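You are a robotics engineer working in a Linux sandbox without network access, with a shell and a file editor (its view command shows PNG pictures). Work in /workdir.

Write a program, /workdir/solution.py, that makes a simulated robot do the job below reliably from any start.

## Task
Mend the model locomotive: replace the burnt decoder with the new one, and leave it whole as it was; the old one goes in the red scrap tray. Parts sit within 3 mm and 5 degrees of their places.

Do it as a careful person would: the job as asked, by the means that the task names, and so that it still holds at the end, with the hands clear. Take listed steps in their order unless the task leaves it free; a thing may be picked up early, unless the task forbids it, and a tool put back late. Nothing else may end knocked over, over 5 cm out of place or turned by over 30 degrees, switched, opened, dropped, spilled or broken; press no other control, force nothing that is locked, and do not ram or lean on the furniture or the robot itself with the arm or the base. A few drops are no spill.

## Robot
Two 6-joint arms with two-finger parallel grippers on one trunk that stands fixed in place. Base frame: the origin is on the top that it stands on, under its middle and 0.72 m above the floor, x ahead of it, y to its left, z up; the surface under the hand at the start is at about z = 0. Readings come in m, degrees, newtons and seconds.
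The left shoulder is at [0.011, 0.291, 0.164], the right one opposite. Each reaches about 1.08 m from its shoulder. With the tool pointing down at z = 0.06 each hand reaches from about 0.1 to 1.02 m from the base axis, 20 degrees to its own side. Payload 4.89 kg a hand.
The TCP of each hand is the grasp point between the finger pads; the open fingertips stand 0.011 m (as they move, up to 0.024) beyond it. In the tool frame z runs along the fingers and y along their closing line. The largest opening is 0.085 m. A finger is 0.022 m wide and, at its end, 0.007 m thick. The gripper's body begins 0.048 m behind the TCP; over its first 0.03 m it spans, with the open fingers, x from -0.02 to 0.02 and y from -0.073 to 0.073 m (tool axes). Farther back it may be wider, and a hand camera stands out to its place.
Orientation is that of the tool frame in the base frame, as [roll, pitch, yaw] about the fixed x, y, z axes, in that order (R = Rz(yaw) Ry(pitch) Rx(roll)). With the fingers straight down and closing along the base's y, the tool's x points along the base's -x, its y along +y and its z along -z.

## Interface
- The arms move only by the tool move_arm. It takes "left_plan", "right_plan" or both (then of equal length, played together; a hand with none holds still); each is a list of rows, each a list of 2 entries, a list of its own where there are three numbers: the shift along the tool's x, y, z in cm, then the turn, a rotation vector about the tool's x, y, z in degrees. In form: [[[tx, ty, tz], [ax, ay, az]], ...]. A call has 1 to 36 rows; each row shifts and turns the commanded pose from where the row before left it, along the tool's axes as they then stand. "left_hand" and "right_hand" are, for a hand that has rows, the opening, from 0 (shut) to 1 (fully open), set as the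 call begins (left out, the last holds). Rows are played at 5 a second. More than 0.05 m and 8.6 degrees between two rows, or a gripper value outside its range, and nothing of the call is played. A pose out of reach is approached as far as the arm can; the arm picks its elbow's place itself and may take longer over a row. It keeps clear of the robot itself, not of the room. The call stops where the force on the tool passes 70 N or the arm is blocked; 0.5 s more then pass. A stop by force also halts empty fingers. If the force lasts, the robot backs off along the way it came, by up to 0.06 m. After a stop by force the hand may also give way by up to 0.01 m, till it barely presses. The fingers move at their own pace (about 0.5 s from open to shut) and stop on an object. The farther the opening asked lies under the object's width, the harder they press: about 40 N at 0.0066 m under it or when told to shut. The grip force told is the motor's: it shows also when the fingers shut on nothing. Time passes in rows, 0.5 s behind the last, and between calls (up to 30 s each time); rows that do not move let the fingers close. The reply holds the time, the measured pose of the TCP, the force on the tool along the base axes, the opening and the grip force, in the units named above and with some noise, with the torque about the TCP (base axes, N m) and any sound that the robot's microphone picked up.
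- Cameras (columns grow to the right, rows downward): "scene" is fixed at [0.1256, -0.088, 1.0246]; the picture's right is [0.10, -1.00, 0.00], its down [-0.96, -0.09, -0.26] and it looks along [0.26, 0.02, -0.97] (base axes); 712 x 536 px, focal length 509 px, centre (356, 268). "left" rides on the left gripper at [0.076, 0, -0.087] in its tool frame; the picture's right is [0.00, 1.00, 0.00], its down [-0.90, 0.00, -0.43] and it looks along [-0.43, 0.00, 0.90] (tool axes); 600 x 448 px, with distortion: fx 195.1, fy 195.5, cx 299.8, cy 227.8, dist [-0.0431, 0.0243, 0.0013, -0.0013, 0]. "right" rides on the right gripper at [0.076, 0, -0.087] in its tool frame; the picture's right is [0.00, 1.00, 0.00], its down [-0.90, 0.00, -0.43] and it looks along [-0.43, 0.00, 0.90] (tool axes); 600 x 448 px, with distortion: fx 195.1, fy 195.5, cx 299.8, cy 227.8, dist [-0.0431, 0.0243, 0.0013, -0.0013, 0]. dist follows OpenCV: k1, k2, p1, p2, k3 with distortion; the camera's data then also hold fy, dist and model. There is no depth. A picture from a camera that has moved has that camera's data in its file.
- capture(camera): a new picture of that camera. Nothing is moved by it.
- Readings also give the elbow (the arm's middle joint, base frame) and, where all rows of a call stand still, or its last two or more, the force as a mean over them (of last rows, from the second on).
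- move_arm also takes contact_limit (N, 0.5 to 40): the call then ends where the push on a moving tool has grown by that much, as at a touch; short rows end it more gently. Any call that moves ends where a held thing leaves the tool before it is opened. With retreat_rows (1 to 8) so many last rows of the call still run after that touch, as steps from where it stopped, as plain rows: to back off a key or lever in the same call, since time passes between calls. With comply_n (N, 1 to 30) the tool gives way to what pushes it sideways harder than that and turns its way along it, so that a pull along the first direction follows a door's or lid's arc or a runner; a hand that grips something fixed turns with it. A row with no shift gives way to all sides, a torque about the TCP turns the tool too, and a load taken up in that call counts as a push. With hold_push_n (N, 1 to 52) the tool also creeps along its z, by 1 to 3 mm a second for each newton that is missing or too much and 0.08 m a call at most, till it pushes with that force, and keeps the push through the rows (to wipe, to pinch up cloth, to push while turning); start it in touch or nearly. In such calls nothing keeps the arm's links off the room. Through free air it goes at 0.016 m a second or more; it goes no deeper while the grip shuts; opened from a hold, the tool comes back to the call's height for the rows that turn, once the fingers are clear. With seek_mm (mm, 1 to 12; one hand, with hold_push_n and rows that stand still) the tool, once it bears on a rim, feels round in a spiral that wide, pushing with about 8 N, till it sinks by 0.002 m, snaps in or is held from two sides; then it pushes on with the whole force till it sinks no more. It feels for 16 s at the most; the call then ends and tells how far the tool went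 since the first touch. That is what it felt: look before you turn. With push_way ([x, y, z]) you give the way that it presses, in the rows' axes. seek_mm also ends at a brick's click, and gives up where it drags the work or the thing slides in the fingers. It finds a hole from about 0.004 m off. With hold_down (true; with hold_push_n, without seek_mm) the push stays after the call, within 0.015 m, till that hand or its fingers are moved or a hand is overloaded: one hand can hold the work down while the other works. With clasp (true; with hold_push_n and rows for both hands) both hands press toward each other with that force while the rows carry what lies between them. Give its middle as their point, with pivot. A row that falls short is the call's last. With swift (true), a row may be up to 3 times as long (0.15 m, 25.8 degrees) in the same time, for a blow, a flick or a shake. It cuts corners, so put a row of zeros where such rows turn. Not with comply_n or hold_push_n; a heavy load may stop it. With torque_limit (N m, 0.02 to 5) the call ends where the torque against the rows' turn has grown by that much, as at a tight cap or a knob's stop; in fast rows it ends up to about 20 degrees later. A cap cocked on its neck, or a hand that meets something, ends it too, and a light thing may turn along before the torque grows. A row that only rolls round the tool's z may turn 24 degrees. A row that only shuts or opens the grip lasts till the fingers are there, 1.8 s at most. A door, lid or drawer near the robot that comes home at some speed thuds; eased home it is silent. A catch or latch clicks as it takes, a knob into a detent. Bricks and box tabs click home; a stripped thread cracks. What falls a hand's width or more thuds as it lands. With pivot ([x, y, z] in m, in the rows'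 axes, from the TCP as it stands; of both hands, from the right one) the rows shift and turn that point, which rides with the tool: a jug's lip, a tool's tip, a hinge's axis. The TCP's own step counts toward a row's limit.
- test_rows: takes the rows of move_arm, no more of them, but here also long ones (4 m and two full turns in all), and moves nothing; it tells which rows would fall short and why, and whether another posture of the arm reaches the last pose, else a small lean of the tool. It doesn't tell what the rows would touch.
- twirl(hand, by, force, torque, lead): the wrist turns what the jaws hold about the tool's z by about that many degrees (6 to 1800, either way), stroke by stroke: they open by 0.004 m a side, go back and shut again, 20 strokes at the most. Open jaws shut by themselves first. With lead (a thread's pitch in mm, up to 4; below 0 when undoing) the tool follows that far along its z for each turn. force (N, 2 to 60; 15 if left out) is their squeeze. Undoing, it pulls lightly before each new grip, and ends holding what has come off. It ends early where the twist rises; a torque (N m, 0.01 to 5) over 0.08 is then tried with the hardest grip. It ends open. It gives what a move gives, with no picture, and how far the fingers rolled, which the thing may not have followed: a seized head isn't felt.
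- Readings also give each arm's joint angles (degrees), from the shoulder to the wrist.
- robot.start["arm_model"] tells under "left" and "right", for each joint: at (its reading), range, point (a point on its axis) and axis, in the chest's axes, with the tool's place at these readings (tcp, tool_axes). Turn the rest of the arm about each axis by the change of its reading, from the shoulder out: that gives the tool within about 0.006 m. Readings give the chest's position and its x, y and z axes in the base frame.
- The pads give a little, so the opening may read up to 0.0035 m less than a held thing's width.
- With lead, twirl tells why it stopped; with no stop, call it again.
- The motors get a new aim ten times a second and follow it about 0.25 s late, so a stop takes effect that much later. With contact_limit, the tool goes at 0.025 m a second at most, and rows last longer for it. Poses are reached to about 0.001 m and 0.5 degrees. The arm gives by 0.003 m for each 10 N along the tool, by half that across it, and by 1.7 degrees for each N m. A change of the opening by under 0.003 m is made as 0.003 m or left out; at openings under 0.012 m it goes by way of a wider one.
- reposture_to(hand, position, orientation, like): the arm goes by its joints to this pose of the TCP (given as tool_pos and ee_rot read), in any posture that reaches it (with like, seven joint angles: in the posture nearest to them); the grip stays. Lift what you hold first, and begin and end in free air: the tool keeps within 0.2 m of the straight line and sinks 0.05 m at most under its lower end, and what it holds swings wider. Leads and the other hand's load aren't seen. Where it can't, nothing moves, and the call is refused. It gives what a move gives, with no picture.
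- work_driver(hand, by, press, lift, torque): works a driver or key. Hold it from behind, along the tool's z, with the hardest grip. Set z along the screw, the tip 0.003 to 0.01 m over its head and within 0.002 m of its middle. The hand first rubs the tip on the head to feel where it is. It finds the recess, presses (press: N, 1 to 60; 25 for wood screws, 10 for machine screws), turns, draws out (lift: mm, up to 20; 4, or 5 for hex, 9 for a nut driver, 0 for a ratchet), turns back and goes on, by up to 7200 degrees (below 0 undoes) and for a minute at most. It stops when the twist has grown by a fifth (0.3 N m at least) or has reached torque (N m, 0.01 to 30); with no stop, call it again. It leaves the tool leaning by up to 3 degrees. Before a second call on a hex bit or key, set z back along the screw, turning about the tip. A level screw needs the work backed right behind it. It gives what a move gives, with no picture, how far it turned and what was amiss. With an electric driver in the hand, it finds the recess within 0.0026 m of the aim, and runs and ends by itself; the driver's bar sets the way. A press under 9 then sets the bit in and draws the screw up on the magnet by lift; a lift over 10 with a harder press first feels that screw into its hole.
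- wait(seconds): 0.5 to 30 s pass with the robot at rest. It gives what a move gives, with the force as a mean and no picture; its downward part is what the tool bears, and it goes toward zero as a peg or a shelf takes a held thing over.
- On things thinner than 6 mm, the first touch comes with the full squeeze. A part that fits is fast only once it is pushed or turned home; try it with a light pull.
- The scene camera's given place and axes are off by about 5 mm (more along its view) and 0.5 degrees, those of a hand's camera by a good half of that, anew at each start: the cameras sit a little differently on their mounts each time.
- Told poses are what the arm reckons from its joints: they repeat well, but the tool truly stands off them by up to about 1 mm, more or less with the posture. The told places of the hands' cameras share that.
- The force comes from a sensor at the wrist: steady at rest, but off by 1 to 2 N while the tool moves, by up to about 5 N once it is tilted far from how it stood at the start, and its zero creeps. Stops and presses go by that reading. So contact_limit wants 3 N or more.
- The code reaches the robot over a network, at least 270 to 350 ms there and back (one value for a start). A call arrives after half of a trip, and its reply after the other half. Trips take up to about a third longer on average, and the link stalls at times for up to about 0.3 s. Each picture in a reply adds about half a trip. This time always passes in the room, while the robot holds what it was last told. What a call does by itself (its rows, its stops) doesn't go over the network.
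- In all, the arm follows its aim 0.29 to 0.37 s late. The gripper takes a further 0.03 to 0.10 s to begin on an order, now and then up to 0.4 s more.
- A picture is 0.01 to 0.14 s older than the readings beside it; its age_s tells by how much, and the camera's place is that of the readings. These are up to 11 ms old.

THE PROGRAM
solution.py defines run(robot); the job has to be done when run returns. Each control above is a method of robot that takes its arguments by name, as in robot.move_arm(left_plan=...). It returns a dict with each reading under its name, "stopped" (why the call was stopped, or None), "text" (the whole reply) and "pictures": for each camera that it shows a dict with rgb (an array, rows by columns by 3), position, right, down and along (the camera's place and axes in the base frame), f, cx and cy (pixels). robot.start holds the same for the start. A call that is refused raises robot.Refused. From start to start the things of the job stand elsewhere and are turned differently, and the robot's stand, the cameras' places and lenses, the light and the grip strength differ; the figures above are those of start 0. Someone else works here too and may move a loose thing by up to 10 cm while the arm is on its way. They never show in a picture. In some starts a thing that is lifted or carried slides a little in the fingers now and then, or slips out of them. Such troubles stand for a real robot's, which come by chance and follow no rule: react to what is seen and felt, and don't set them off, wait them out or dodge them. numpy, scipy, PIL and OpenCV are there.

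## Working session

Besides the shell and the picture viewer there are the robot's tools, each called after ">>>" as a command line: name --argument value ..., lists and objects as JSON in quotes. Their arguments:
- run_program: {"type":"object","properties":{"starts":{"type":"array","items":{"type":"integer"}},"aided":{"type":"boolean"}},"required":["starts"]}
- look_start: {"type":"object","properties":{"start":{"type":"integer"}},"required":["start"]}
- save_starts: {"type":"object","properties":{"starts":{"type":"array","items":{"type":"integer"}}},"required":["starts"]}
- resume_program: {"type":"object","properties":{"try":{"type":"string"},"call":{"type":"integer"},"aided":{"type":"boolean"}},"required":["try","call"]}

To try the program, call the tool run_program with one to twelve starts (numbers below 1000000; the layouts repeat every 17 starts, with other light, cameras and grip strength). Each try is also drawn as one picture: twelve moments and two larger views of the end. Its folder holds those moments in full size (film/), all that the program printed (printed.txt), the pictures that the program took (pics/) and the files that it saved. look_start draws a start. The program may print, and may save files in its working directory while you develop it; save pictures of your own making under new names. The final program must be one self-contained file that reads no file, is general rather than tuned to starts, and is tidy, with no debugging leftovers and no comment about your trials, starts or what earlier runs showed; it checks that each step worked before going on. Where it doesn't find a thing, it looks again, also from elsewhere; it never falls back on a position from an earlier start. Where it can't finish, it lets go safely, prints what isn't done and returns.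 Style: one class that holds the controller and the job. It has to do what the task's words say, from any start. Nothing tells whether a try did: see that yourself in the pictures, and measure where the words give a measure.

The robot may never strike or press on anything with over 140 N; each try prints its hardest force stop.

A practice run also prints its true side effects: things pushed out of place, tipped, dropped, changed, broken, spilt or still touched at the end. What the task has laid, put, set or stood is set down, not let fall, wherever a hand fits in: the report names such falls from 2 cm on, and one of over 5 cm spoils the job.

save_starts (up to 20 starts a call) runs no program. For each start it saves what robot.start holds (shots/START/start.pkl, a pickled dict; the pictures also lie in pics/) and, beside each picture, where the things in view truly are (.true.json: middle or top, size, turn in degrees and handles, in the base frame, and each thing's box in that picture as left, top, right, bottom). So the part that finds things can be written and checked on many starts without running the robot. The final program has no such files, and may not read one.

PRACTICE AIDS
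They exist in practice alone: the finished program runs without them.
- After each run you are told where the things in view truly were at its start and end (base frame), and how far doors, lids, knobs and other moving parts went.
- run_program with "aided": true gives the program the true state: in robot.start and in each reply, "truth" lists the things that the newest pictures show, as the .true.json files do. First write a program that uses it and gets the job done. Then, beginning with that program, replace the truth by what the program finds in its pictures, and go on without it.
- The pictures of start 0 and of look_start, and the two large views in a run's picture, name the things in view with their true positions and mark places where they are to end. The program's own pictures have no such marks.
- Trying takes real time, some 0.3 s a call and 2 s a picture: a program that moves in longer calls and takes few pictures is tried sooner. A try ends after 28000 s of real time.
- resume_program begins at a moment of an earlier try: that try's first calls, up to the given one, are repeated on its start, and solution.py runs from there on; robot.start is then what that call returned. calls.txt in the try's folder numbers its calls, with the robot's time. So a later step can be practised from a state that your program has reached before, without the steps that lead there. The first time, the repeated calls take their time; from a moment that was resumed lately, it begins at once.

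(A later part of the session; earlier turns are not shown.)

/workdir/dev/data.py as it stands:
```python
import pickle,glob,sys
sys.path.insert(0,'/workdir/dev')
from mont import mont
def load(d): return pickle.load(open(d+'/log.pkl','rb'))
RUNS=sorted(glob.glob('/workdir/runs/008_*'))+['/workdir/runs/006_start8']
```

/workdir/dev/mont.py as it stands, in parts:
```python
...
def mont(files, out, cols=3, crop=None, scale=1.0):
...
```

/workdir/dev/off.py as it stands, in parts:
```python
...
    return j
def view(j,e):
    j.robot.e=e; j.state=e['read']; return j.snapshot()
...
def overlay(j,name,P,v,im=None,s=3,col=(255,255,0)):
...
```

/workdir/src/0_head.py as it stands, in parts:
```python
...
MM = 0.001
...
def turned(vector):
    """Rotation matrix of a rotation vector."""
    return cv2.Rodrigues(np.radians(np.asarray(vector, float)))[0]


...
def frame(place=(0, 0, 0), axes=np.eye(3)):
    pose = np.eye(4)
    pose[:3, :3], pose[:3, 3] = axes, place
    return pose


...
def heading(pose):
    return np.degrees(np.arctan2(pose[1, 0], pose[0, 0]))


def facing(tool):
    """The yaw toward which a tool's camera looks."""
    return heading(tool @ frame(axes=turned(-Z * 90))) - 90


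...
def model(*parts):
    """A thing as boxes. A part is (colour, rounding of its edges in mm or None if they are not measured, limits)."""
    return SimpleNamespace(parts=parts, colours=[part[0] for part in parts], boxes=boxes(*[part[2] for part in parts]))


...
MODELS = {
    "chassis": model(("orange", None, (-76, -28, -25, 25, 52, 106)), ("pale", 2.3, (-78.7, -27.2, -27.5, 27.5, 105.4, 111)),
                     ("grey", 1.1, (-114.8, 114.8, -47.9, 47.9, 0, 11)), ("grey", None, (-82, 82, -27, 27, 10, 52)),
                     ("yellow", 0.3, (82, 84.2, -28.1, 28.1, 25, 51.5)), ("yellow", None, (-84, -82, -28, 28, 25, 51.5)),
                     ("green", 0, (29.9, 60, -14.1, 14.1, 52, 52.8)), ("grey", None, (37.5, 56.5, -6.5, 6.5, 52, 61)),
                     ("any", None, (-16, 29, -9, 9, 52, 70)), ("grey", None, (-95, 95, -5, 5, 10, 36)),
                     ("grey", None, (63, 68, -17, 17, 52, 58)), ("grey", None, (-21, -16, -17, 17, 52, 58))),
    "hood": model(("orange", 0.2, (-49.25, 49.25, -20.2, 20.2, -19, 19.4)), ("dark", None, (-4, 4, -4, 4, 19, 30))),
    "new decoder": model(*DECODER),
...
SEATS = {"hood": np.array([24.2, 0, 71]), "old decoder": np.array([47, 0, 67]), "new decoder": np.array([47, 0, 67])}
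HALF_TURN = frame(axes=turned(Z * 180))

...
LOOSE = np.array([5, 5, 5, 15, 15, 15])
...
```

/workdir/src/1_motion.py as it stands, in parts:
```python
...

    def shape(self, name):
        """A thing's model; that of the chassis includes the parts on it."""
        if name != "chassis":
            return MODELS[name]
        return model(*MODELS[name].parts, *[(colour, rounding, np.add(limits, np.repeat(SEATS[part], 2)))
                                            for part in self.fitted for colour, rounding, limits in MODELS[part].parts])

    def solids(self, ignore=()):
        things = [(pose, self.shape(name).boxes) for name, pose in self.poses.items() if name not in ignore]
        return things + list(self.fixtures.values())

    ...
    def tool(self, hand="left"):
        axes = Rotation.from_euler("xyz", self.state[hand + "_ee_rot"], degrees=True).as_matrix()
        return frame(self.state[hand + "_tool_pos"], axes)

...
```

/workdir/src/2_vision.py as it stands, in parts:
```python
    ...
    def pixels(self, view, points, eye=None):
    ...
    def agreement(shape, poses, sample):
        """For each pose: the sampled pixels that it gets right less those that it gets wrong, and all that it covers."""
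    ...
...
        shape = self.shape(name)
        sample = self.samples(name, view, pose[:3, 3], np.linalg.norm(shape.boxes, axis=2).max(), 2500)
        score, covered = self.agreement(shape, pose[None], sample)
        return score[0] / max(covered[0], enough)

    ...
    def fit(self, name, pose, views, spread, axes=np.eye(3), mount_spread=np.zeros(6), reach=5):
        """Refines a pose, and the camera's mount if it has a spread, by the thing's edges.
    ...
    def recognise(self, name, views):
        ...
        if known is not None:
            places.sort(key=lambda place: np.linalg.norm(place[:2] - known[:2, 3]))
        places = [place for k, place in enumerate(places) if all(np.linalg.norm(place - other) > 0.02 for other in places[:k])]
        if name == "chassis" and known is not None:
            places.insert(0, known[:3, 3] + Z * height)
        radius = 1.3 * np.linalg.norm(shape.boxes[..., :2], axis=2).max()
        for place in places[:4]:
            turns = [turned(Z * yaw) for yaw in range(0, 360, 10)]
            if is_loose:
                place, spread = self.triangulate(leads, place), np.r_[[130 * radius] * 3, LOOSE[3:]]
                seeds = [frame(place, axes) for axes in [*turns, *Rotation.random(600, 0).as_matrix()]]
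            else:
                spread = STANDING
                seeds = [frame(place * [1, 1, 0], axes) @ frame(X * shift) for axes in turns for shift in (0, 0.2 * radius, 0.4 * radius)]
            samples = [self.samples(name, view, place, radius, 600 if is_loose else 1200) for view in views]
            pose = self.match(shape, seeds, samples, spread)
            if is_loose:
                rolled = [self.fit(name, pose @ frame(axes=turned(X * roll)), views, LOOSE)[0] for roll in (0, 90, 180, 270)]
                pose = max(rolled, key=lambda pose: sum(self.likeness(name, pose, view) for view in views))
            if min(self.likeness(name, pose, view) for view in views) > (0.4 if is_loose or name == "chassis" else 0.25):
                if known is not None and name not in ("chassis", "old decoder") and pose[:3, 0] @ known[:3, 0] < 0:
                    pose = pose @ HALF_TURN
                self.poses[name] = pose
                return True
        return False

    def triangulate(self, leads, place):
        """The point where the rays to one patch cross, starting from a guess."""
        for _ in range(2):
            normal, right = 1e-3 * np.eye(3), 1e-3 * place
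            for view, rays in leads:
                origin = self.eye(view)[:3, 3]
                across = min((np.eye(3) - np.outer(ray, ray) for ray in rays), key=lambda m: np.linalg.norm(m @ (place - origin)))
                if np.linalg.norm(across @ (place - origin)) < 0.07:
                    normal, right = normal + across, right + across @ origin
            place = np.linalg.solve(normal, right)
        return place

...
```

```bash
        """Makes sure by a picture that a thing is still where it was measured, and refines its place."""
        pose = self.poses[name]
        if self.likeness(name, pose, view) > 0.2:
            if name == "tray":
                return
            refined, share = self.fit(name, pose, [view], STANDING * [0.3, 0.3, 0, 0, 0, 0.2])
            if share > 0.4:
                self.poses[name] = refined
                return
        raise Trouble(f"the {name} is no longer where it was")

    def check_load(self, view):
        """Measures how the held thing sits in the fingers; it may have slid."""
        name, tool = self.held, self.tool()
        pose = tool @ self.in_hand
        sample = self.samples(name, view, pose[:3, 3], 1.5 * np.linalg.norm(MODELS[name].boxes, axis=2).max(), 1500)
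        slid = np.array([raised(pose, -drop) for drop in np.arange(0, 0.025, MM)])
        guess = slid[np.argmax(self.agreement(MODELS[name], slid, sample)[0])]
        pose, share = self.fit(name, guess, [view], IN_HAND, tool[:3, :3], reach=4)
        if share > 0.4:
            self.in_hand = inverse(tool) @ pose
        return share > 0.4

    def calibrate(self):
        """Finds how the camera sits on its mount, from pictures all round the locomotive."""
        for _ in range(3):
            views = self.examine("chassis", 4)
            for reach in (10, 3):
                self.poses["chassis"], share = self.fit("chassis", self.poses["chassis"], views, STANDING,
                                                        mount_spread=MOUNT, reach=reach)
            if share > 0.55:
                return
            self.mount = np.eye(4)
        raise Trouble("the camera could not be calibrated")

'''
s=s.replace('''    def likeness(self, name, pose, view):
        """From 1, where a picture shows the thing just at that pose, down to -1."""''','''    def likeness(self, name, pose, view, enough=20):
        """From 1, where a picture shows the thing just at that pose, down to -1; nearer to 0 the less is in sight."""''').replace("max(covered[0], 12)","max(covered[0], enough)")
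open('/workdir/src/2_vision.py','w').write(s)
E
cat > src/3_job.py <<'E'
    # Choosing grips and places

    @staticmethod
    def grips(name):
        """Ways to hold a part: the tool's pose in the part's frame, the width held, and what speaks against each."""
        half, deepest = MODELS[name].boxes[0, 1], 13 * MM if name == "hood" else 8.5 * MM
        closings = [(Z * spin, 0) for spin in (0, 180)] + [(Z * spin, 0.3) for spin in (90, 270)] + [(X * 90, 1), (-X * 90, 1)]
        for (turn, drawback), lean in product(closings, range(-180, 180, 10)):
            axes = turned(turn) @ pointing_down(0, lean)
            width, extent = 2 * half @ np.abs(axes[:, 1]), half @ np.abs(axes[:, 2])
            aside = X * half[0] * 0.6 * (name == "hood" and drawback == 1)
            for depth in np.arange(deepest, 8 * MM - extent, -deepest / 4) if width < 0.07 else ():
                pose = frame(aside + axes[:, 2] * (depth - reach_of_tips(width)), axes)
                yield SimpleNamespace(pose=pose, width=width, cost=drawback + (deepest - depth) / deepest)

    @staticmethod
    def is_seating_grip(grip_pose):
        """Whether a part is held straight from above, with the camera on the side of the cab."""
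        return apart(grip_pose, frame(axes=pointing_down(0)))[1] < 9

    def places_on_mat(self, name, near):
        """Poses for a part on free mat near a point: upright, or else as a step toward that."""
        solids, spots = self.solids([name]), []
        room = np.linalg.norm(MODELS[name].boxes[0, 1]) + (0.03 if name == "hood" else 0.06)
        spare = [pose[:2, 3] for other, pose in self.poses.items() if "decoder" in other and other != name]
        for x, y in sorted(product(np.arange(0.2, 0.55, 0.02), np.arange(-0.3, 0.27, 0.02)), key=lambda spot: np.hypot(*(spot - near[:2]))):
            if (len(spots) < 5 and all(np.hypot(x - u, y - v) > 0.06 for u, v in spots)
                    and all(np.hypot(x - u, y - v) > room + 0.06 for u, v in spare)
                    and self.gap(np.array([[x, y, 0.01, room], [x, y, 0.2, 0.13]]), solids) > 0):
                spots.append((x, y))
        axis = Y if name == "hood" else X
        return [(resting(name, frame((x, y, 0), turned(Z * yaw) @ turned(axis * roll))), rank + abs(roll) / 9)
                for (rank, (x, y)), yaw, roll in product(enumerate(spots), range(0, 360, 20), (0, 90, -90))]

    def places_in_tray(self):
        tray = self.poses["tray"]
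        return [(resting("old decoder", tray @ frame(X * shift, turned(Z * yaw) @ turned(axis * roll)), 4 * MM),
                 abs(shift) * 40 + abs(roll) / 30)
                for shift, yaw, (axis, roll) in product((0, 0.02, -0.02), range(0, 360, 30),
                                                        [(Y, 0), (Y, 15), (Y, 30), (X, 90), (X, -90), (X, 180)])]

    def best_place(self, name, in_hand, width, places, yaw):
        """The handiest of the places (pose, cost) where the hand can let go of a part held so, and its cost."""
        hand, solids = np.vstack([self.hand_spheres(width + 0.012), self.hand_spheres(width)]), self.solids([name])
        options = []
        for pose, cost in places:
            tool = pose @ inverse(in_hand)
            if tilt(tool) > 115 and abs(tool[2, 1]) < 0.3:
                options.append((cost + ((180 - tilt(tool)) / 40) ** 2 + abs(wrapped(facing(tool) - yaw)) / 120, pose, tool))
        for cost, pose, tool in sorted(options, key=lambda option: option[0]):
            if self.fits(tool, hand, 1.5 * MM, solids) and self.fits(raised(tool, HOVER), hand, 1.5 * MM, solids):
                return pose, cost
        return None, np.inf

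    def best_grip(self, name, places=None):
        """The handiest grip that can take a part where it lies and bring it to one of the places, or onto its seat."""
        pose, others = self.pose_of(name), self.solids([name])
        for play, margin in ((0.012, 3 * MM), (0.007, 2 * MM), (0.005, 0.7 * MM)):
            found = []
            for grip in self.grips(name):
                tool = pose @ grip.pose
                if tilt(tool) > 125 and abs(tool[2, 1]) < 0.3 and (places or self.is_seating_grip(grip.pose)):
                    grip.opening, grip.cost = grip.width + play, grip.cost + ((180 - tilt(tool)) / 40) ** 2
                    found.append((grip, tool))
            best, least = None, np.inf
            for grip, tool in sorted(found, key=lambda option: option[0].cost):
                hand = np.vstack([self.hand_spheres(grip.opening), self.hand_spheres(grip.width)])
                if (grip.cost < least and self.hand_room(tool, self.hand_spheres(grip.opening), [(pose, MODELS[name].boxes)]) > 0
                        and all(self.fits(raised(tool, up), hand, margin, others) for up in (0, 0.012, HOVER))):
                    cost = self.best_place(name, inverse(grip.pose), grip.width, places, facing(tool))[1] if places else 0
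                    if grip.cost + cost < least:
                        best, least = grip, grip.cost + cost
            if best:
                return best
        return None

    # Handling parts

    def pick(self, name, grip):
        """Takes a part and lifts it clear."""
        if grip is None:
            raise Trouble(f"the fingers find no room round the {name}")
        holder = "chassis" if name in self.fitted else name
        self.travel(raised(self.pose_of(name) @ grip.pose, HOVER), grip.opening)
        self.confirm(holder, self.glance(holder))
        target = self.pose_of(name) @ grip.pose
        self.settle(raised(target, HOVER - 5 * MM))
        self.slide(target, 4 * MM, contact_limit=5)
        self.settle(target)
        if self.likeness(holder, self.poses[holder], self.snapshot()) < -0.1:
            raise Trouble(f"the {holder} is no longer where it was")
        start, weight = self.tool(), self.state["left_ft_force"][2]
        self.grip(0)
        if abs(self.width() - grip.width) > 4 * MM:
            self.grip(grip.opening)
            raise Trouble(f"the fingers did not shut on the {name}")
        self.held, self.held_width, self.in_hand = name, self.width(), inverse(start) @ self.pose_of(name)
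        self.fitted = [part for part in self.fitted if part != name]
        self.poses.pop(name, None)
        self.slide(raised(start, 0.012), 2 * MM)
        if weight - self.state["left_ft_force"][2] > 10:
            self.slide(start, 2 * MM)
            self.let_go()
            raise Trouble(f"the {name} did not come free")
        self.slide(raised(start, HOVER), 0.008)

    def let_go(self):
        name, self.held = self.held, None
        self.poses[name] = self.tool() @ self.in_hand
        self.grip(self.held_width + 0.012)
        self.slide(raised(self.tool(), HOVER), 0.008)

    def set_down(self, places, into=None):
        """Sets the held part down at one of the places, and lets go once it is felt to rest."""
        name = self.held
        self.check_load(self.glance(name))
        place, _ = self.best_place(name, self.in_hand, self.held_width, places, facing(self.tool()))
        if place is None:
            raise Trouble(f"there is no room to set the {name} down")
        self.travel(raised(place @ inverse(self.in_hand), HOVER))
        view = self.glance(into)
        if into:
            self.confirm(into, view)
        self.check_load(view)
        if self.feel_down(place @ inverse(self.in_hand), 0.01) > 7 * MM:
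            raise Trouble(f"something is in the way of the {name}")
        self.let_go()

    def fetch_upright(self, name):
        """Takes a loose part in the seating grip, setting it upright on the mat first where that is needed."""
        for _ in range(6):
            if not self.held:
                views = self.examine(name, 2 if name == "hood" else 3)
                is_known = name == "hood" or self.read_label(views) > 0.2 or tilt(self.poses[name]) < 10
                self.pick(name, is_known and self.best_grip(name)
                          or self.best_grip(name, self.places_on_mat(name, self.poses[name][:3, 3])))
            if self.is_seating_grip(inverse(self.in_hand)):
                return
            self.set_down(self.places_on_mat(name, self.tool()[:3, 3]))
        raise Trouble(f"the {name} could not be taken the right way up")

    def press_home(self, name, clear, ahead):
        """Brings the held part over its seat, lowers it by touch and presses till its catch snaps.

        It is measured at the height clear over the seat, and comes down from there so far ahead of the cab.
        """
        def aim(height, forward=0):
            return self.seat(name) @ frame((forward, 0, height)) @ inverse(self.in_hand)

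        self.check_load(self.glance(name))
        self.travel(aim(clear, ahead))
        for _ in range(3):
            view = self.glance("chassis")
            self.check_load(view)
            self.confirm("chassis", view)
            self.settle(aim(clear, ahead))
            self.slide(aim(0.012, ahead), 4 * MM, contact_limit=5)
            self.check_load(self.snapshot())
            self.settle(aim(0.01))
            self.latched = False
            on_rim = self.feel_down(aim(0), 4 * MM) > 3.5 * MM
            for force in (26, 36):
                if not self.latched:
                    self.play([self.tool()] * 8, hold_push_n=force, **(dict(seek_mm=3) if on_rim else {}))
            if self.latched:
                self.let_go()
                return
            self.slide(raised(self.tool(), 0.016), 3 * MM)
            self.slide(aim(clear, ahead), 0.008)
        self.set_down(self.places_on_mat(name, self.tool()[:3, 3]))
        raise Trouble(f"the {name} did not snap home")

    def check_seated(self, name):
        """Makes sure by pictures that a part sits true on its seat."""
        views = self.examine(name, 2)
        self.poses["chassis"], _ = self.fit("chassis", self.poses["chassis"], views, STANDING)
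        distance, angle = apart(self.poses[name], self.seat(name))
        if not self.latched or distance > 2.5 * MM or angle > 4:
            raise Trouble(f"the {name} does not sit true")
        self.fitted.append(name)
        del self.poses[name]

    def is_in_tray(self, name):
        x, y, z = np.abs(carried(inverse(self.poses["tray"]), self.poses[name][:3, 3]))
        return x < 0.057 and y < 0.042 and z < 0.024

    # The job

    def prepare(self):
        if self.tool()[2, 3] < 0.36:
            self.slide(raised(self.tool(), 0.365 - self.tool()[2, 3]), 0.035)
        self.survey()
        self.calibrate()
        self.search("new decoder")

    def take_hood_off(self):
        if not self.held:
            self.examine("chassis" if "hood" in self.fitted else "hood", 1)
            self.pick("hood", self.best_grip("hood") or self.best_grip("hood", self.places_on_mat("hood", self.tool()[:3, 3])))
        self.set_down(self.places_on_mat("hood", self.tool()[:3, 3]))
        self.examine("hood", 1)

    def scrap_old_decoder(self):
        name = "old decoder"
        if not self.held:
            self.examine(*(("chassis", 1) if name in self.fitted else (name, 3)))
            self.pick(name, self.best_grip(name) or self.best_grip(name, self.places_in_tray())
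                      or self.best_grip(name, self.places_on_mat(name, self.tool()[:3, 3])))
        self.examine("tray", 1)
        self.set_down(self.places_in_tray(), "tray")
        self.check_scrapped()

    def check_scrapped(self):
        views = self.examine("old decoder", 1)
        if not (self.recognise("tray", views) and self.is_in_tray("old decoder")):
            raise Trouble("the old decoder is not in the tray")

    def fit_new_decoder(self):
        self.fetch_upright("new decoder")
        self.press_home("new decoder", 0.02, 0)
        self.check_seated("new decoder")

    def put_hood_on(self):
        self.fetch_upright("hood")
        self.press_home("hood", 0.075, 1.5 * MM)
        self.check_seated("hood")

    def back_off(self):
        self.play(between(self.tool(), raised(self.tool(), np.clip(0.36 - self.tool()[2, 3], 0, HOVER)), 0.008))

    def attempt(self, step):
        """Does a step, starting it afresh from what is seen after each trouble. Returns the last trouble, or None."""
        trouble = None
        for _ in range(7):
            try:
                if trouble:
                    self.back_off()
                step()
                return None
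            except (Trouble, self.robot.Refused) as error:
                trouble = error
        return trouble

    def withdraw(self):
        if self.held:
            self.set_down(self.places_on_mat(self.held, self.tool()[:3, 3]))
        self.travel(frame((0.29, -0.03, 0.36), pointing_down(0)), WIDE_OPEN)

    def run(self):
        steps = {"finding the things": self.prepare, "taking the hood off": self.take_hood_off,
                 "scrapping the old decoder": self.scrap_old_decoder, "fitting the new decoder": self.fit_new_decoder,
                 "putting the hood back": self.put_hood_on}
        self.park_idle_arm()
        for index, step in enumerate(steps.values()):
            if trouble := self.attempt(step):
                print(f"Stopped, as {trouble}. Not done: {', '.join(list(steps)[index:])}.")
                break
        else:
            print("The new decoder is in, the hood is back on and the old decoder lies in the scrap tray.")
        self.attempt(self.withdraw)


def run(robot):
    Mender(robot).run()
E
cat > dev/logger.py <<'E'


# ---- development logger (not part of the final program)
import pickle, builtins, time, traceback, functools
def _log(*a): builtins.print(*a, file=open('log.txt', 'a'))
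def _d(x):
    if isinstance(x, np.ndarray) and x.shape == (4, 4): return f"{(x[:3,3]/MM).round(1).tolist()}h{heading(x):.1f}t{tilt(x):.1f}"
    if isinstance(x, np.ndarray): return str(x.round(3).tolist()) if x.size < 8 else 'arr'
    if isinstance(x, (float, np.floating)): return f"{x:.4g}"
    if isinstance(x, SimpleNamespace): return f"grip({_d(x.pose)} {turn_of(inverse(frame(axes=pointing_down(0)))@x.pose).round()} o{x.opening:.3f} c{x.cost:.2f})" if hasattr(x, 'cost') else f"v{getattr(x,'n','?')}"
    if isinstance(x, (list, tuple)): return '[' + ','.join(map(_d, x)) + ']' if len(x) < 6 else f'list{len(x)}'
    return str(x)
class _Rec:
    def __init__(s, r): s.r = r; s.start = r.start; s.Refused = r.Refused; s.log = []; s.truth = {}; s.state = r.start; s.job = None; s.calls = 0; s.take(r.start)
    def take(s, rep):
        t = rep.get('truth')
        for x in ((t['things'] if isinstance(t, dict) else t) if t else ()):
            o = s.truth.get(x['name'])
            if o and 'centre' in x and np.linalg.norm(np.subtract(o['centre'], x['centre'])) > 0.0025 and not (s.job and s.job.held): _log('      TRUTH moved', x['name'], o['centre'], o['yaw'], '->', x['centre'], x['yaw'], x['tilt'])
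            s.truth[x['name']] = x
    def __getattr__(s, n):
        def f(**kw):
            s.calls += 1; rep = getattr(s.r, n)(**kw); s.take(rep)
            if 'left_tool_pos' in rep:
                s.state = rep
                extra = [l[:260] for l in rep['text'].split('\n') if not l.startswith(('left', 'right', 'chest', 'time_s', 'truth', 'head'))]
                if extra or 'hold_push_n' in kw: _log(f'      #{s.calls}', rep['time_s'], {k: v for k, v in kw.items() if 'plan' not in k}, extra, rep['left_tool_pos'], rep['left_ft_force'], rep['left_gripper_width'])
            if n == 'capture':
                j = s.job; p = dict(rep['pictures'][kw['camera']]); p['rgb'] = cv2.imencode('.png', p['rgb'])[1]
                s.log.append(dict(pic=p, call=s.calls, read={k: v for k, v in s.state.items() if k not in ('pictures', 'arm_model', 'text', 'truth')}, truth=dict(s.truth),
                                  job=dict(poses=dict(j.poses), fitted=list(j.fitted), held=j.held, in_hand=j.in_hand, held_width=j.held_width, mount=j.mount, fixtures=dict(j.fixtures), idle_arm=j.idle_arm, camera=j.camera, chest=j.chest, arms=j.arms)))
            return rep
        return f
_depth = [0]
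_TRUE = {'chassis': 'locomotive chassis', 'hood': 'engine hood', 'old decoder': 'burnt decoder', 'new decoder': 'new decoder', 'tray': 'red scrap tray', 'leaflet': 'locomotive leaflet'}
def _wrap(name, enter):
    f = getattr(Mender, name)
    @functools.wraps(f)
    def g(self, *a, **k):
        pad = ' ' * _depth[0]; t0 = time.process_time(); args = ' '.join(map(_d, a))
        if enter: _log(f"{pad}{self.state['time_s']} #{self.robot.calls} > {name} {args}")
        _depth[0] += 1
        try: r = f(self, *a, **k)
        except Exception as e:
            if not getattr(e, 'told', 0): _log(f"{pad}!! {name} {args}: {type(e).__name__} {e}"); e.told = 1
            raise
        finally: _depth[0] -= 1
        x = ''; n = a[0] if a and isinstance(a[0], str) else self.held if name == 'check_load' else None
        if name in ('recognise', 'confirm') and n in self.poses: x = _d(self.poses[n])
        if name == 'check_load': x = f"{(self.in_hand[:3,3]/MM).round(2)} {turn_of(self.in_hand@frame(axes=pointing_down(0))).round(1)} world {_d(self.tool()@self.in_hand)}"
        if name == 'pick': x = f"{(self.in_hand[:3,3]/MM).round(2)}"
        if name == 'calibrate': x = str(np.r_[self.mount[:3, 3] / MM, turn_of(self.mount)].round(2)) + _d(self.poses['chassis'])
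        if name == 'find_wall_and_leaflet': x = _d(self.fixtures['wall'][0]) + _d(self.poses.get('leaflet')); n = 'leaflet'
        if name == 'look_at': x = _d(self.tool())
        if name == 'park_idle_arm': x = _d(self.joints('right'))
        t = self.robot.truth.get(_TRUE.get(n))
        if x and t: x += f" TRUE {t['centre']} {t['yaw']} {t['tilt']}"
        if x or not enter: _log(f"{pad}{name} {args} = {_d(r)} {x} ({time.process_time()-t0:.1f}s)")
        return r
    setattr(Mender, name, g)
for _n in 'prepare take_hood_off scrap_old_decoder fit_new_decoder put_hood_on withdraw survey search examine calibrate pick set_down press_home check_seated let_go back_off'.split(): _wrap(_n, True)
for _n in 'recognise confirm check_load read_label best_grip feel_down find_wall_and_leaflet look_at park_idle_arm'.split(): _wrap(_n, False)
_snap = Mender.snapshot
def _snapshot(self):
    v = _snap(self); v.n = len(self.robot.log) - 1; return v
Mender.snapshot = _snapshot
def run(robot):
    r = _Rec(robot); r.job = j = Mender(r)
    try: j.run()
    except Exception: _log(traceback.format_exc()); raise
    finally:
        _log('END', r.state['time_s'], 'calls', r.calls, 'pics', len(r.log), 'cpu', round(time.process_time())); pickle.dump(r.log, open('log.pkl', 'wb'))
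E
cat > dev/build.py <<'E'
import sys
R=lambda f:open('/workdir/'+f).read()
s=R('src/0_head.py')+'\n\nclass Mender:\n    """Holds the robot\'s controls, what is known of the things, and the steps of the job."""\n\n'+R('src/1_motion.py')+R('src/2_vision.py')+R('src/3_job.py')
if '-d' in sys.argv: s+=R('dev/logger.py')
for a in sys.argv[1:]:
    if a.endswith('.py'): s+='\n'+R(a)
compile(s,'solution.py','exec'); open('/workdir/solution.py','w').write(s); print(len(s.split('\n')),'lines')
E
cat > dev/off.py <<'E'
# offline harness: builds the class from src/ and feeds it logged pictures
import sys,glob,time,pickle; sys.path.insert(0,'/workdir/dev')
from data import *
_R=lambda f:open('/workdir/'+f).read()
_src=_R('src/0_head.py')+'\n\nclass Mender:\n'+_R('src/1_motion.py')+_R('src/2_vision.py')+_R('src/3_job.py')
open('/tmp/_src.py','w').write(_src); exec(compile(_src,'/tmp/_src.py','exec'))
Job=Mender
class Fake:
    start=pickle.load(open('/workdir/shots/0/start.pkl','rb'))
    def capture(s,camera):
        p=dict(s.e['pic'])
        if p['rgb'].ndim<3: p['rgb']=cv2.imdecode(p['rgb'],1)
        return {'pictures':{'left':p}}
def job(e=None):
    j=Mender(Fake())
    if e is not None:
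        j.__dict__.update({k:(v.copy() if hasattr(v,'copy') else v) for k,v in e['job'].items()}); j.state=e['read']
    return j
def view(j,e):
    j.robot.e=e; j.state=e['read']; return j.snapshot()
def tp(t,z=None): return frame([t['centre'][0],t['centre'][1],t['centre'][2] if z is None else z],turned(Z*t['yaw']))
def desc(P): return 'None' if P is None else f"{(P[:3,3]/MM).round(1).tolist()} h{heading(P):.1f} t{tilt(P):.1f}"
def overlay(j,name,P,v,im=None,s=3,col=(255,255,0)):
    if im is None: im=cv2.resize(v.rgb.astype('u1'),None,fx=s,fy=s,interpolation=cv2.INTER_CUBIC)
    for b in j.shape(name).boxes:
        for a in range(3):
            for c in product((0,1),repeat=3):
                if c[a]: continue
                p=np.array([b[c[k],k] for k in range(3)]); q=p.copy(); q[a]=b[1,a]
                u=(j.pixels(v,carried(P,np.linspace(p,q,6)))+0.5)*s-0.5
                cv2.polylines(im,[(u*16).clip(-1e6,1e6).astype(np.int32)],False,col,1,cv2.LINE_AA,4)
    return im
COL=dict(grey=(90,90,90),pale=(170,170,170),white=(255,255,255),dark=(0,0,0),green=(0,140,0),orange=(255,140,0),red=(255,0,0),yellow=(255,255,0),blue=(0,0,255),pink=(255,120,220))
def cmap(v):
    im=np.full(v.rgb.shape,(0,255,255),'u1')
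    for k,c in COL.items(): im[v.colours[k]]=c
    return im
E
cat > /tmp/t1.py <<'E'
exec(open('/workdir/dev/off.py').read())
M,G=pickle.load(open('/tmp/ba2.pkl','rb'))
print([round(facing(frame(axes=pointing_down(y,l)))) for y,l in ((0,0),(30,20),(-120,-40))])
for i,r in enumerate(RUNS):
    L=load(r); j=job(); T=L[-1]['truth']; v=view(j,L[0]); j.idle_arm=j.arm_spheres('right',j.joints('right'))
    t0=time.time(); j.find_wall_and_leaflet(v); print(r,'wall',j.fixtures['wall'][0][0,3].round(3),desc(j.poses.get('leaflet')),'true',desc(tp(T['locomotive leaflet'],0)@frame((0,-0.097,0),turned(Z*90))),round(time.time()-t0,1))
    print('  ',[j.recognise(n,[v]) for n in ('chassis','tray','holder')]); j.mount=M[i]
    j.poses['chassis']=G[[k for k,x in enumerate(G) if x[0]==i][0]][3]
    t0=time.time(); g=j.best_grip('hood'); print('   hood grip',desc(g.pose),g.opening,round(time.time()-t0,1)); j.fitted=['old decoder']
    t0=time.time(); pl=j.places_on_mat('hood',j.poses['chassis'][:3,3]); P,c=j.best_place('hood',inverse(g.pose),0.04,pl,heading(j.poses['chassis'])); print('   hood place',desc(P),round(c,2),len(pl),round(time.time()-t0,1))
    vs=[view(j,e) for e in L if e['tag']=='hoodmat']
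    if vs: print('   hood',j.recognise('hood',vs[:1]),desc(j.poses.get('hood')),j.recognise('hood',vs),desc(j.poses.get('hood')))
    g=j.best_grip('old decoder'); P,c=j.best_place('old decoder',inverse(g.pose),0.018,j.places_in_tray(),heading(j.poses['chassis'])); print('   old',desc(g.pose),g.opening,desc(P),round(c,2)); j.fitted=[]
    vs=[view(j,e) for e in L if e['tag']=='intray']; print('   intray',j.recognise('old decoder',vs),desc(j.poses.get('old decoder')),j.recognise('tray',vs),j.is_in_tray('old decoder'))
    vs=[view(j,e) for e in L if e['tag']=='new'][-3:]; j.recognise('holder',vs[:1])
    t0=time.time(); print('   new',j.recognise('new decoder',vs),round(j.read_label(vs),2),desc(j.poses.get('new decoder')),T['new decoder']['yaw'],round(time.time()-t0,1))
    t0=time.time(); g=j.best_grip('new decoder'); print('   direct',g and (desc(g.pose),g.opening),round(time.time()-t0,1))
    if not g:
        pl=j.places_on_mat('new decoder',j.poses['new decoder'][:3,3]); g=j.best_grip('new decoder',pl)
        if g: P,c=j.best_place('new decoder',inverse(g.pose),g.width,pl,facing(j.poses['new decoder']@g.pose))
        print('   regrasp',g and (desc(g.pose),g.opening,desc(j.poses['new decoder']@g.pose),desc(P),desc(P@g.pose)),round(time.time()-t0,1))
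E
python3 /tmp/t1.py
```

```text
[-180, -150, 60]
/workdir/runs/008_start0 wall 0.73 [526.4, 26.5, 0.0] h1.8 t0.0 true [528.1, 21.6, 0.0] h2.0 t0.0 0.8
   [True, True, True]Traceback (most recent call last):
  File "/tmp/t1.py", line 9, in <module>
    t0=time.time(); g=j.best_grip('hood'); print('   hood grip',desc(g.pose),g.opening,round(time.time()-t0,1)); j.fitted=['old decoder']
                                                                     ^^^^^^
AttributeError: 'NoneType' object has no attribute 'pose'
```

```bash
cd /workdir; python3 - <<'E'
h=open('/workdir/src/0_head.py').read()
h=h.replace("    return heading(tool @ frame(axes=turned(-Z * 90))) - 90","    return np.degrees(np.arctan2(-tool[0, 1], tool[1, 1]))")
open('/workdir/src/0_head.py','w').write(h)
E
python3 /tmp/t1.py
```

```text
[0, 30, -120]
/workdir/runs/008_start0 wall 0.73 [526.4, 26.5, 0.0] h1.8 t0.0 true [528.1, 21.6, 0.0] h2.0 t0.0 0.6
   [True, True, True]Traceback (most recent call last):
  File "/tmp/t1.py", line 9, in <module>
    t0=time.time(); g=j.best_grip('hood'); print('   hood grip',desc(g.pose),g.opening,round(time.time()-t0,1)); j.fitted=['old decoder']
                                                                     ^^^^^^
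AttributeError: 'NoneType' object has no attribute 'pose'
```

```bash
cd /workdir; python3 - <<'E'
s=open('/workdir/src/1_motion.py').read()
s=s.replace('''    def shape(self, name):''','''    def shape(self, name, ignore=()):''').replace('''        return model(*MODELS[name].parts, *[(colour, rounding, np.add(limits, np.repeat(SEATS[part], 2)))
                                            for part in self.fitted for colour, rounding, limits in MODELS[part].parts])''','''        extras = [(colour, rounding, np.add(limits, np.repeat(SEATS[part], 2)))
                  for part in self.fitted if part not in ignore for colour, rounding, limits in MODELS[part].parts]
        return model(*MODELS[name].parts, *extras)''').replace("self.shape(name).boxes) for name, pose in self.poses.items() if name not in ignore","self.shape(name, ignore).boxes) for name, pose in self.poses.items() if name not in ignore")
open('/workdir/src/1_motion.py','w').write(s)
E
python3 /tmp/t1.py
```

```text
[0, 30, -120]
/workdir/runs/008_start0 wall 0.73 [526.4, 26.5, 0.0] h1.8 t0.0 true [528.1, 21.6, 0.0] h2.0 t0.0 0.7
   [True, True, True]
   hood grip [-0.0, 0.0, 9.7] h180.0 t180.0 0.0524 0.1
   hood place [400.0, 40.0, 19.0] h-60.0 t0.0 0.05 270 0.1
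   hood True [329.7, 164.1, 18.7] h-29.6 t1.0 True [331.2, 167.2, 20.1] h-29.6 t167.2
   old [-0.0, 0.0, 18.1] h180.0 t180.0 0.0296 [445.1, -234.4, 16.0] h-39.7 t0.0 0.12
   intray True [285.5, -277.0, 15.1] h-173.4 t42.8 True FalseTraceback (most recent call last):
  File "/tmp/t1.py", line 16, in <module>
    t0=time.time(); print('   new',j.recognise('new decoder',vs),round(j.read_label(vs),2),desc(j.poses.get('new decoder')),T['new decoder']['yaw'],round(time.time()-t0,1))
                                                                       ~~~~~~~~~~~~^^^^
  File "/tmp/_src.py", line 693, in read_label
    origin = carried(inverse(self.poses[name]), self.eye(view)[:3, 3])
                             ~~~~~~~~~~^^^^^^
KeyError: 'new decoder'
```

```bash
cat > /tmp/t2.py <<'E'
exec(open('/workdir/dev/off.py').read())
M,G=pickle.load(open('/tmp/ba2.pkl','rb')); ims=[]
for i in (0,5):
    L=load(RUNS[i]); j=job(); j.mount=M[i]; j.fitted=[]
    C=[x for x in G if x[0]==i][0][3]@frame(SEATS['hood']*MM); H=[x for x in G if x[0]==i and x[1]=='hood'][0][3]
    for tag,k,P in (('hoodmat',0,H),('hoodmat',1,H),('over',1,C),('open',0,H)):
        v=view(j,[e for e in L if e['tag']==tag][k]); p=(j.pixels(v,P[:3,3])+0.5)*4
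        ims.append(cv2.getRectSubPix(overlay(j,'hood',P,v,s=4),(480,560),tuple(map(float,p))))
mont(ims,'/tmp/a.png',4,None,1)
E
python3 /tmp/t2.py; ls /workdir/runs/003_start0/pics | head -40
```

```text
000_left.json
000_left.png
000_right.json
000_right.png
000_scene.json
000_scene.png
015_left.json
015_left.png
018_left.json
018_left.png
020_left.json
020_left.png
025_left.json
025_left.png
031_left.json
031_left.png
034_left.json
034_left.png
047_left.json
047_left.png
050_left.json
050_left.png
057_right.json
057_right.png
059_right.json
059_right.png
061_right.json
061_right.png
067_right.json
067_right.png
072_right.json
072_right.png
```

View /tmp/a.png

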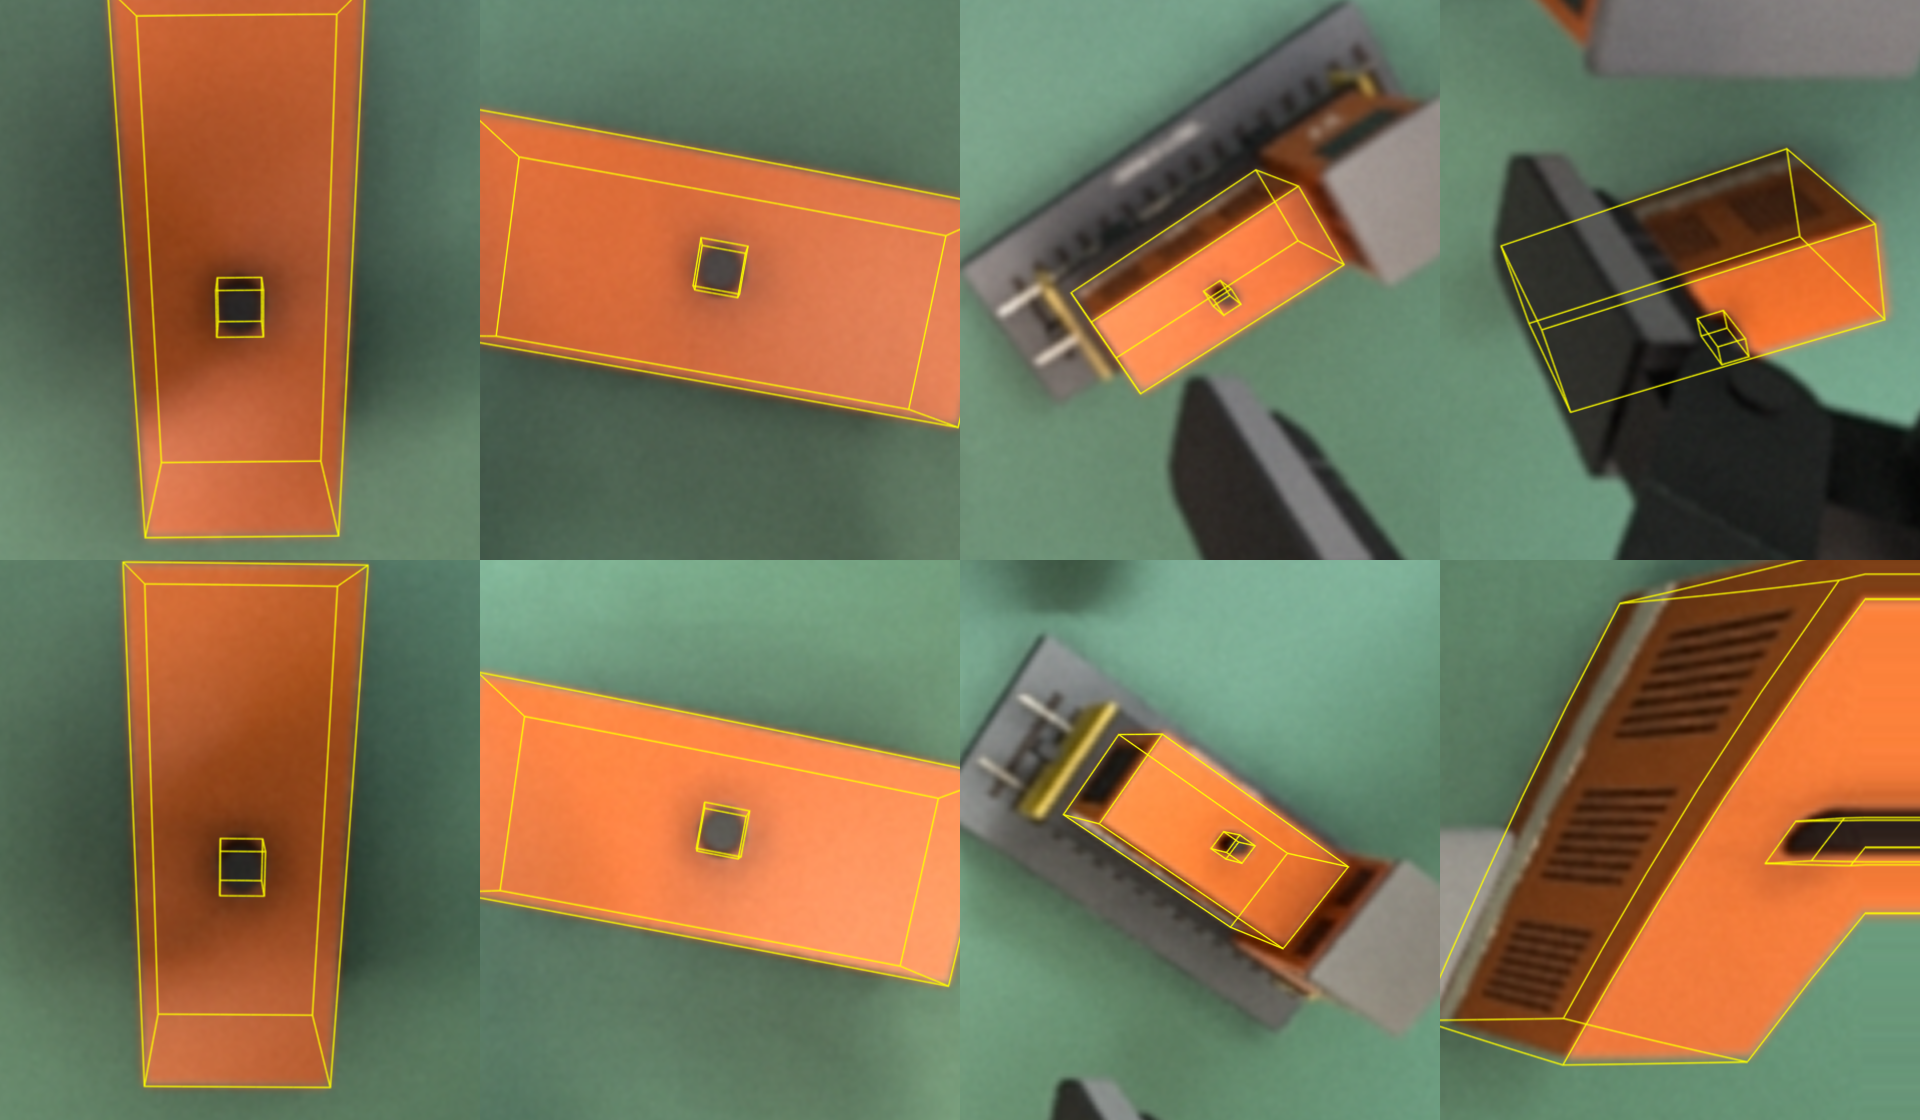

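```bash
cd /workdir; python3 - <<'E'
h=open('/workdir/src/0_head.py').read()
h=h.replace('''("dark", None, (-4, 4, -4, 4, 19, 30))),''','''("dark", None, (-3.6, 3.6, -3.6, 3.6, 19, 30)),
                  ("any", None, (-49.3, 49.3, -15, 15, -11, 13)), ("any", None, (-46, 46, -20.25, 20.25, -16, -12))),''')
h=h.replace('HALF_TURN =','TWINS = {"old decoder": "new decoder", "new decoder": "old decoder"}\nHALF_TURN =')
open('/workdir/src/0_head.py','w').write(h)
s=open('/workdir/src/2_vision.py').read()
a=s.index('            if is_loose:\n                rolled'); b=s.index('            if min(self.likeness(name, pose, view) for view in views) >')
s=s[:a]+'''            if is_loose:
                pose = self.which_way_up(name, pose, views)
            if name in TWINS:
                scores = [sum(self.agreement(MODELS[which], np.array([pose, pose @ HALF_TURN]), sample)[0] for sample in samples).max()
                          for which in (name, TWINS[name])]
                if scores[1] > 1.2 * scores[0]:
                    continue
'''+s[b:]
s=s.replace('''    def triangulate(self''','''    def which_way_up(self, name, pose, views):
        """A part looks much alike when rolled by quarter turns, so each is fitted and the likest is taken."""
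        guesses = [pose @ frame(axes=turned(X * roll)) for roll in (0, 90, 180, 270)]
        guesses.append(frame(pose[:3, 3], turned(Z * heading(pose))))
        poses = [self.fit(name, guess, views, LOOSE)[0] for guess in guesses]
        return max(poses, key=lambda pose: np.mean([self.likeness(name, pose, view) for view in views]) + 0.01 * pose[2, 2])

    def triangulate(self''')
open('/workdir/src/2_vision.py','w').write(s)
E
sed -i "s/vs=\[view(j,e) for e in L if e\['tag'\]=='intray'\];/vs=[view(j,e) for e in L if e['tag']=='intray']; j.poses['old decoder']=j.poses['tray'];/" /tmp/t1.py; python3 /tmp/t1.py
```

```text
[0, 30, -120]
/workdir/runs/008_start0 wall 0.73 [526.4, 26.5, 0.0] h1.8 t0.0 true [528.1, 21.6, 0.0] h2.0 t0.0 0.9
   [True, True, True]
   hood grip [-0.0, 0.0, 9.7] h180.0 t180.0 0.0524 0.1
   hood place [400.0, 40.0, 19.0] h-60.0 t0.0 0.05 270 0.1
   hood True [329.7, 164.1, 18.7] h150.4 t1.0 True [329.7, 164.1, 19.0] h150.4 t0.6
   old [-0.0, 0.0, 18.1] h180.0 t180.0 0.0296 [445.1, -234.4, 16.0] h-39.7 t0.0 0.12
   intray True [440.7, -231.5, 16.7] h-91.9 t7.1 True True
   new True 0.86 [281.4, -281.0, 13.2] h72.7 t22.6 72.0 1.1
   direct None 0.1
   regrasp ('[5.5, 0.0, 15.0] h180.0 t160.0', np.float64(0.0296), '[281.2, -281.7, 29.2] h-107.3 t177.4', '[200.0, -260.0, 12.0] h80.0 t0.0', '[201.0, -254.6, 27.0] h-100.0 t160.0') 0.5
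/workdir/runs/008_start11 wall 0.683 [468.8, -7.6, 0.0] h-3.8 t0.0 true [469.2, -1.2, 0.0] h-4.0 t0.0 0.9
   [True, True, True]
   hood grip [-0.0, 0.0, 9.7] h180.0 t180.0 0.0524 0.1
   hood place [200.0, 80.0, 19.0] h-120.0 t0.0 0.07 270 0.1
   hood True [330.1, 133.5, 18.6] h-30.2 t1.0 True [329.8, 133.2, 18.8] h-30.3 t0.5
   old [-0.0, 0.0, 18.1] h180.0 t180.0 0.0296 [398.5, -333.1, 16.0] h-140.0 t0.0 0.1
   intray True [393.2, -334.0, 16.5] h-86.3 t5.1 True True
   new True 0 [275.1, -294.4, 10.1] h-176.4 t41.5 -176.0 0.8
   direct None 0.1
   regrasp None 0.6
/workdir/runs/008_start2 wall 0.588 [371.4, -136.2, 0.0] h1.0 t0.0 true [371.1, -127.4, 0.0] h2.0 t0.0 1.0
   [True, True, True]
   hood grip [-0.0, 0.0, 9.7] h180.0 t180.0 0.0524 0.1
   hood place [220.0, 160.0, 19.0] h-100.0 t0.0 0.08 270 0.1
   hood True [329.9, 133.7, 18.4] h150.1 t1.1 True [329.7, 133.5, 18.8] h150.1 t1.2
   old [-0.0, 0.0, 18.1] h180.0 t180.0 0.0296 [278.4, -253.0, 16.0] h-86.5 t0.0 0.04
   intray True [279.5, -246.3, 18.6] h-87.1 t0.9 True True
   new True 0.29 [148.4, -313.3, 15.7] h-50.1 t2.1 -51.0 0.4
   direct None 0.1
   regrasp ('[-9.1, 0.0, 25.0] h-0.0 t160.0', np.float64(0.024600000000000004), '[141.7, -306.2, 40.5] h-50.6 t158.4', '[200.0, 160.0, 12.0] h0.0 t0.0', '[190.9, 160.0, 37.0] h-0.0 t160.0') 0.6
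/workdir/runs/008_start3 wall 0.727 [475.9, 62.1, 0.0] h-5.9 t0.0 true [479.5, 69.1, 0.0] h-6.0 t0.0 0.7
   [True, True, True]
   hood grip [-0.0, 0.0, 9.7] h180.0 t180.0 0.0524 0.1
   hood place [200.0, -60.0, 19.0] h-60.0 t0.0 0.06 270 0.1
   hood True [330.4, 188.6, 18.7] h150.3 t0.9 True [330.4, 188.6, 18.7] h150.3 t0.9
   old [-0.0, 0.0, 18.1] h180.0 t180.0 0.0296 [501.1, -250.3, 17.3] h-129.6 t15.0 1.28
   intray True [490.6, -243.9, 20.7] h-92.8 t7.2 True True
   new True 0.28 [320.6, -262.0, 12.0] h80.1 t33.1 80.0 0.9
   direct None 0.1
   regrasp ('[6.2, 0.0, 17.0] h180.0 t160.0', np.float64(0.0296), '[319.9, -266.1, 29.7] h-99.9 t166.9', '[200.0, -160.0, 12.0] h80.0 t0.0', '[201.1, -153.9, 29.0] h-100.0 t160.0') 0.7
/workdir/runs/008_start5 wall 0.492 [260.8, -128.7, 0.0] h-0.0 t0.0 true [267.1, -132.1, 0.0] h3.0 t0.0 1.1
   [True, True, True]
   hood grip [-0.0, 0.0, 9.7] h180.0 t180.0 0.0524 0.1
   hood place [280.0, 220.0, 19.0] h-100.0 t0.0 1.02 162 0.1
   hood True [329.5, 229.3, 18.6] h-29.7 t0.7 True [329.4, 229.1, 18.8] h-29.6 t0.4
   old [-0.0, 0.0, 18.1] h180.0 t180.0 0.0296 [185.3, -271.8, 16.0] h-93.0 t0.0 0.84
   intray True [185.5, -287.3, 17.0] h-86.8 t5.2 True True
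   new True 0 [116.0, -275.8, 8.4] h64.5 t87.8 64.0 0.9
   direct None 0.1
   regrasp ('[0.0, 19.3, -3.4] h90.0 t80.0', np.float64(0.0416), '[112.2, -274.2, 27.5] h-25.7 t167.8', '[200.0, 260.0, 8.8] h180.0 t90.0', '[200.0, 256.6, 28.1] h90.0 t170.0') 1.5
/workdir/runs/008_start7 wall 0.674 [444.9, -31.5, 0.0] h0.2 t0.0 true [458.0, -102.3, 0.0] h-1.0 t0.0 0.9
   [True, True, True]
   hood grip [-0.0, 0.0, 9.7] h180.0 t180.0 0.0524 0.1
   hood place [340.0, -80.0, 19.0] h-120.0 t0.0 0.01 270 0.1
   hood True [330.0, 213.4, 18.2] h150.2 t1.0 True [329.9, 213.4, 18.8] h150.2 t0.3
   old [-0.0, 0.0, 18.1] h180.0 t180.0 0.0296 [382.4, -340.2, 16.0] h-131.1 t0.0 0.09
   intray True [384.8, -341.6, 19.7] h-91.9 t1.6 True True
   new True 1.04 [230.6, -254.2, 17.3] h-71.2 t1.1 -72.0 1.1
   direct ('[-0.0, 0.0, 22.4] h180.0 t180.0', np.float64(0.0246)) 0.1
/workdir/runs/008_start9 wall 0.723 [466.1, 87.0, 0.0] h-14.5 t0.0 true [468.9, 87.5, 0.0] h-14.0 t0.0 0.8
   [True, True, True]
   hood grip [-0.0, 0.0, 9.7] h180.0 t180.0 0.0524 0.1
   hood place [320.0, 200.0, 19.0] h-40.0 t0.0 0.08 270 0.1
   hood True [330.2, 270.4, 18.4] h150.1 t1.6 True [329.9, 270.4, 19.0] h150.0 t0.5
   old [-0.0, 0.0, 18.1] h180.0 t180.0 0.0296 [456.8, -280.0, 17.3] h-121.8 t15.0 1.41
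   intray False [456.8, -280.0, 0.0] h88.2 t0.0 True True
   new True 1.04 [293.2, -196.7, 11.2] h-144.0 t1.1 -144.0 1.0
   direct ('[-0.0, 0.0, 16.0] h180.0 t180.0', np.float64(0.0296)) 0.1
/workdir/runs/006_start8 wall 0.725 [453.7, 89.5, 0.0] h-17.2 t0.0 true [461.2, 94.4, 0.0] h-17.0 t0.0 1.0
   [True, True, True]
   hood grip [-0.0, 0.0, 9.7] h180.0 t180.0 0.0524 0.1
   hood place [200.0, -160.0, 19.0] h-60.0 t0.0 0.05 270 0.1
   hood True [285.9, 197.3, 18.3] h150.4 t1.1 True [285.6, 197.3, 19.0] h150.4 t0.2
   old [-0.0, 0.0, 18.1] h180.0 t180.0 0.0296 [484.8, -269.0, 17.6] h-117.4 t30.0 1.99
   intray False [484.8, -269.0, 0.0] h62.6 t0.0 True True
   new True 1.02 [360.3, -186.7, 12.5] h114.8 t32.9 115.0 1.0
   direct ('[-0.0, 0.0, 18.1] h180.0 t180.0', np.float64(0.0296)) 0.0
```

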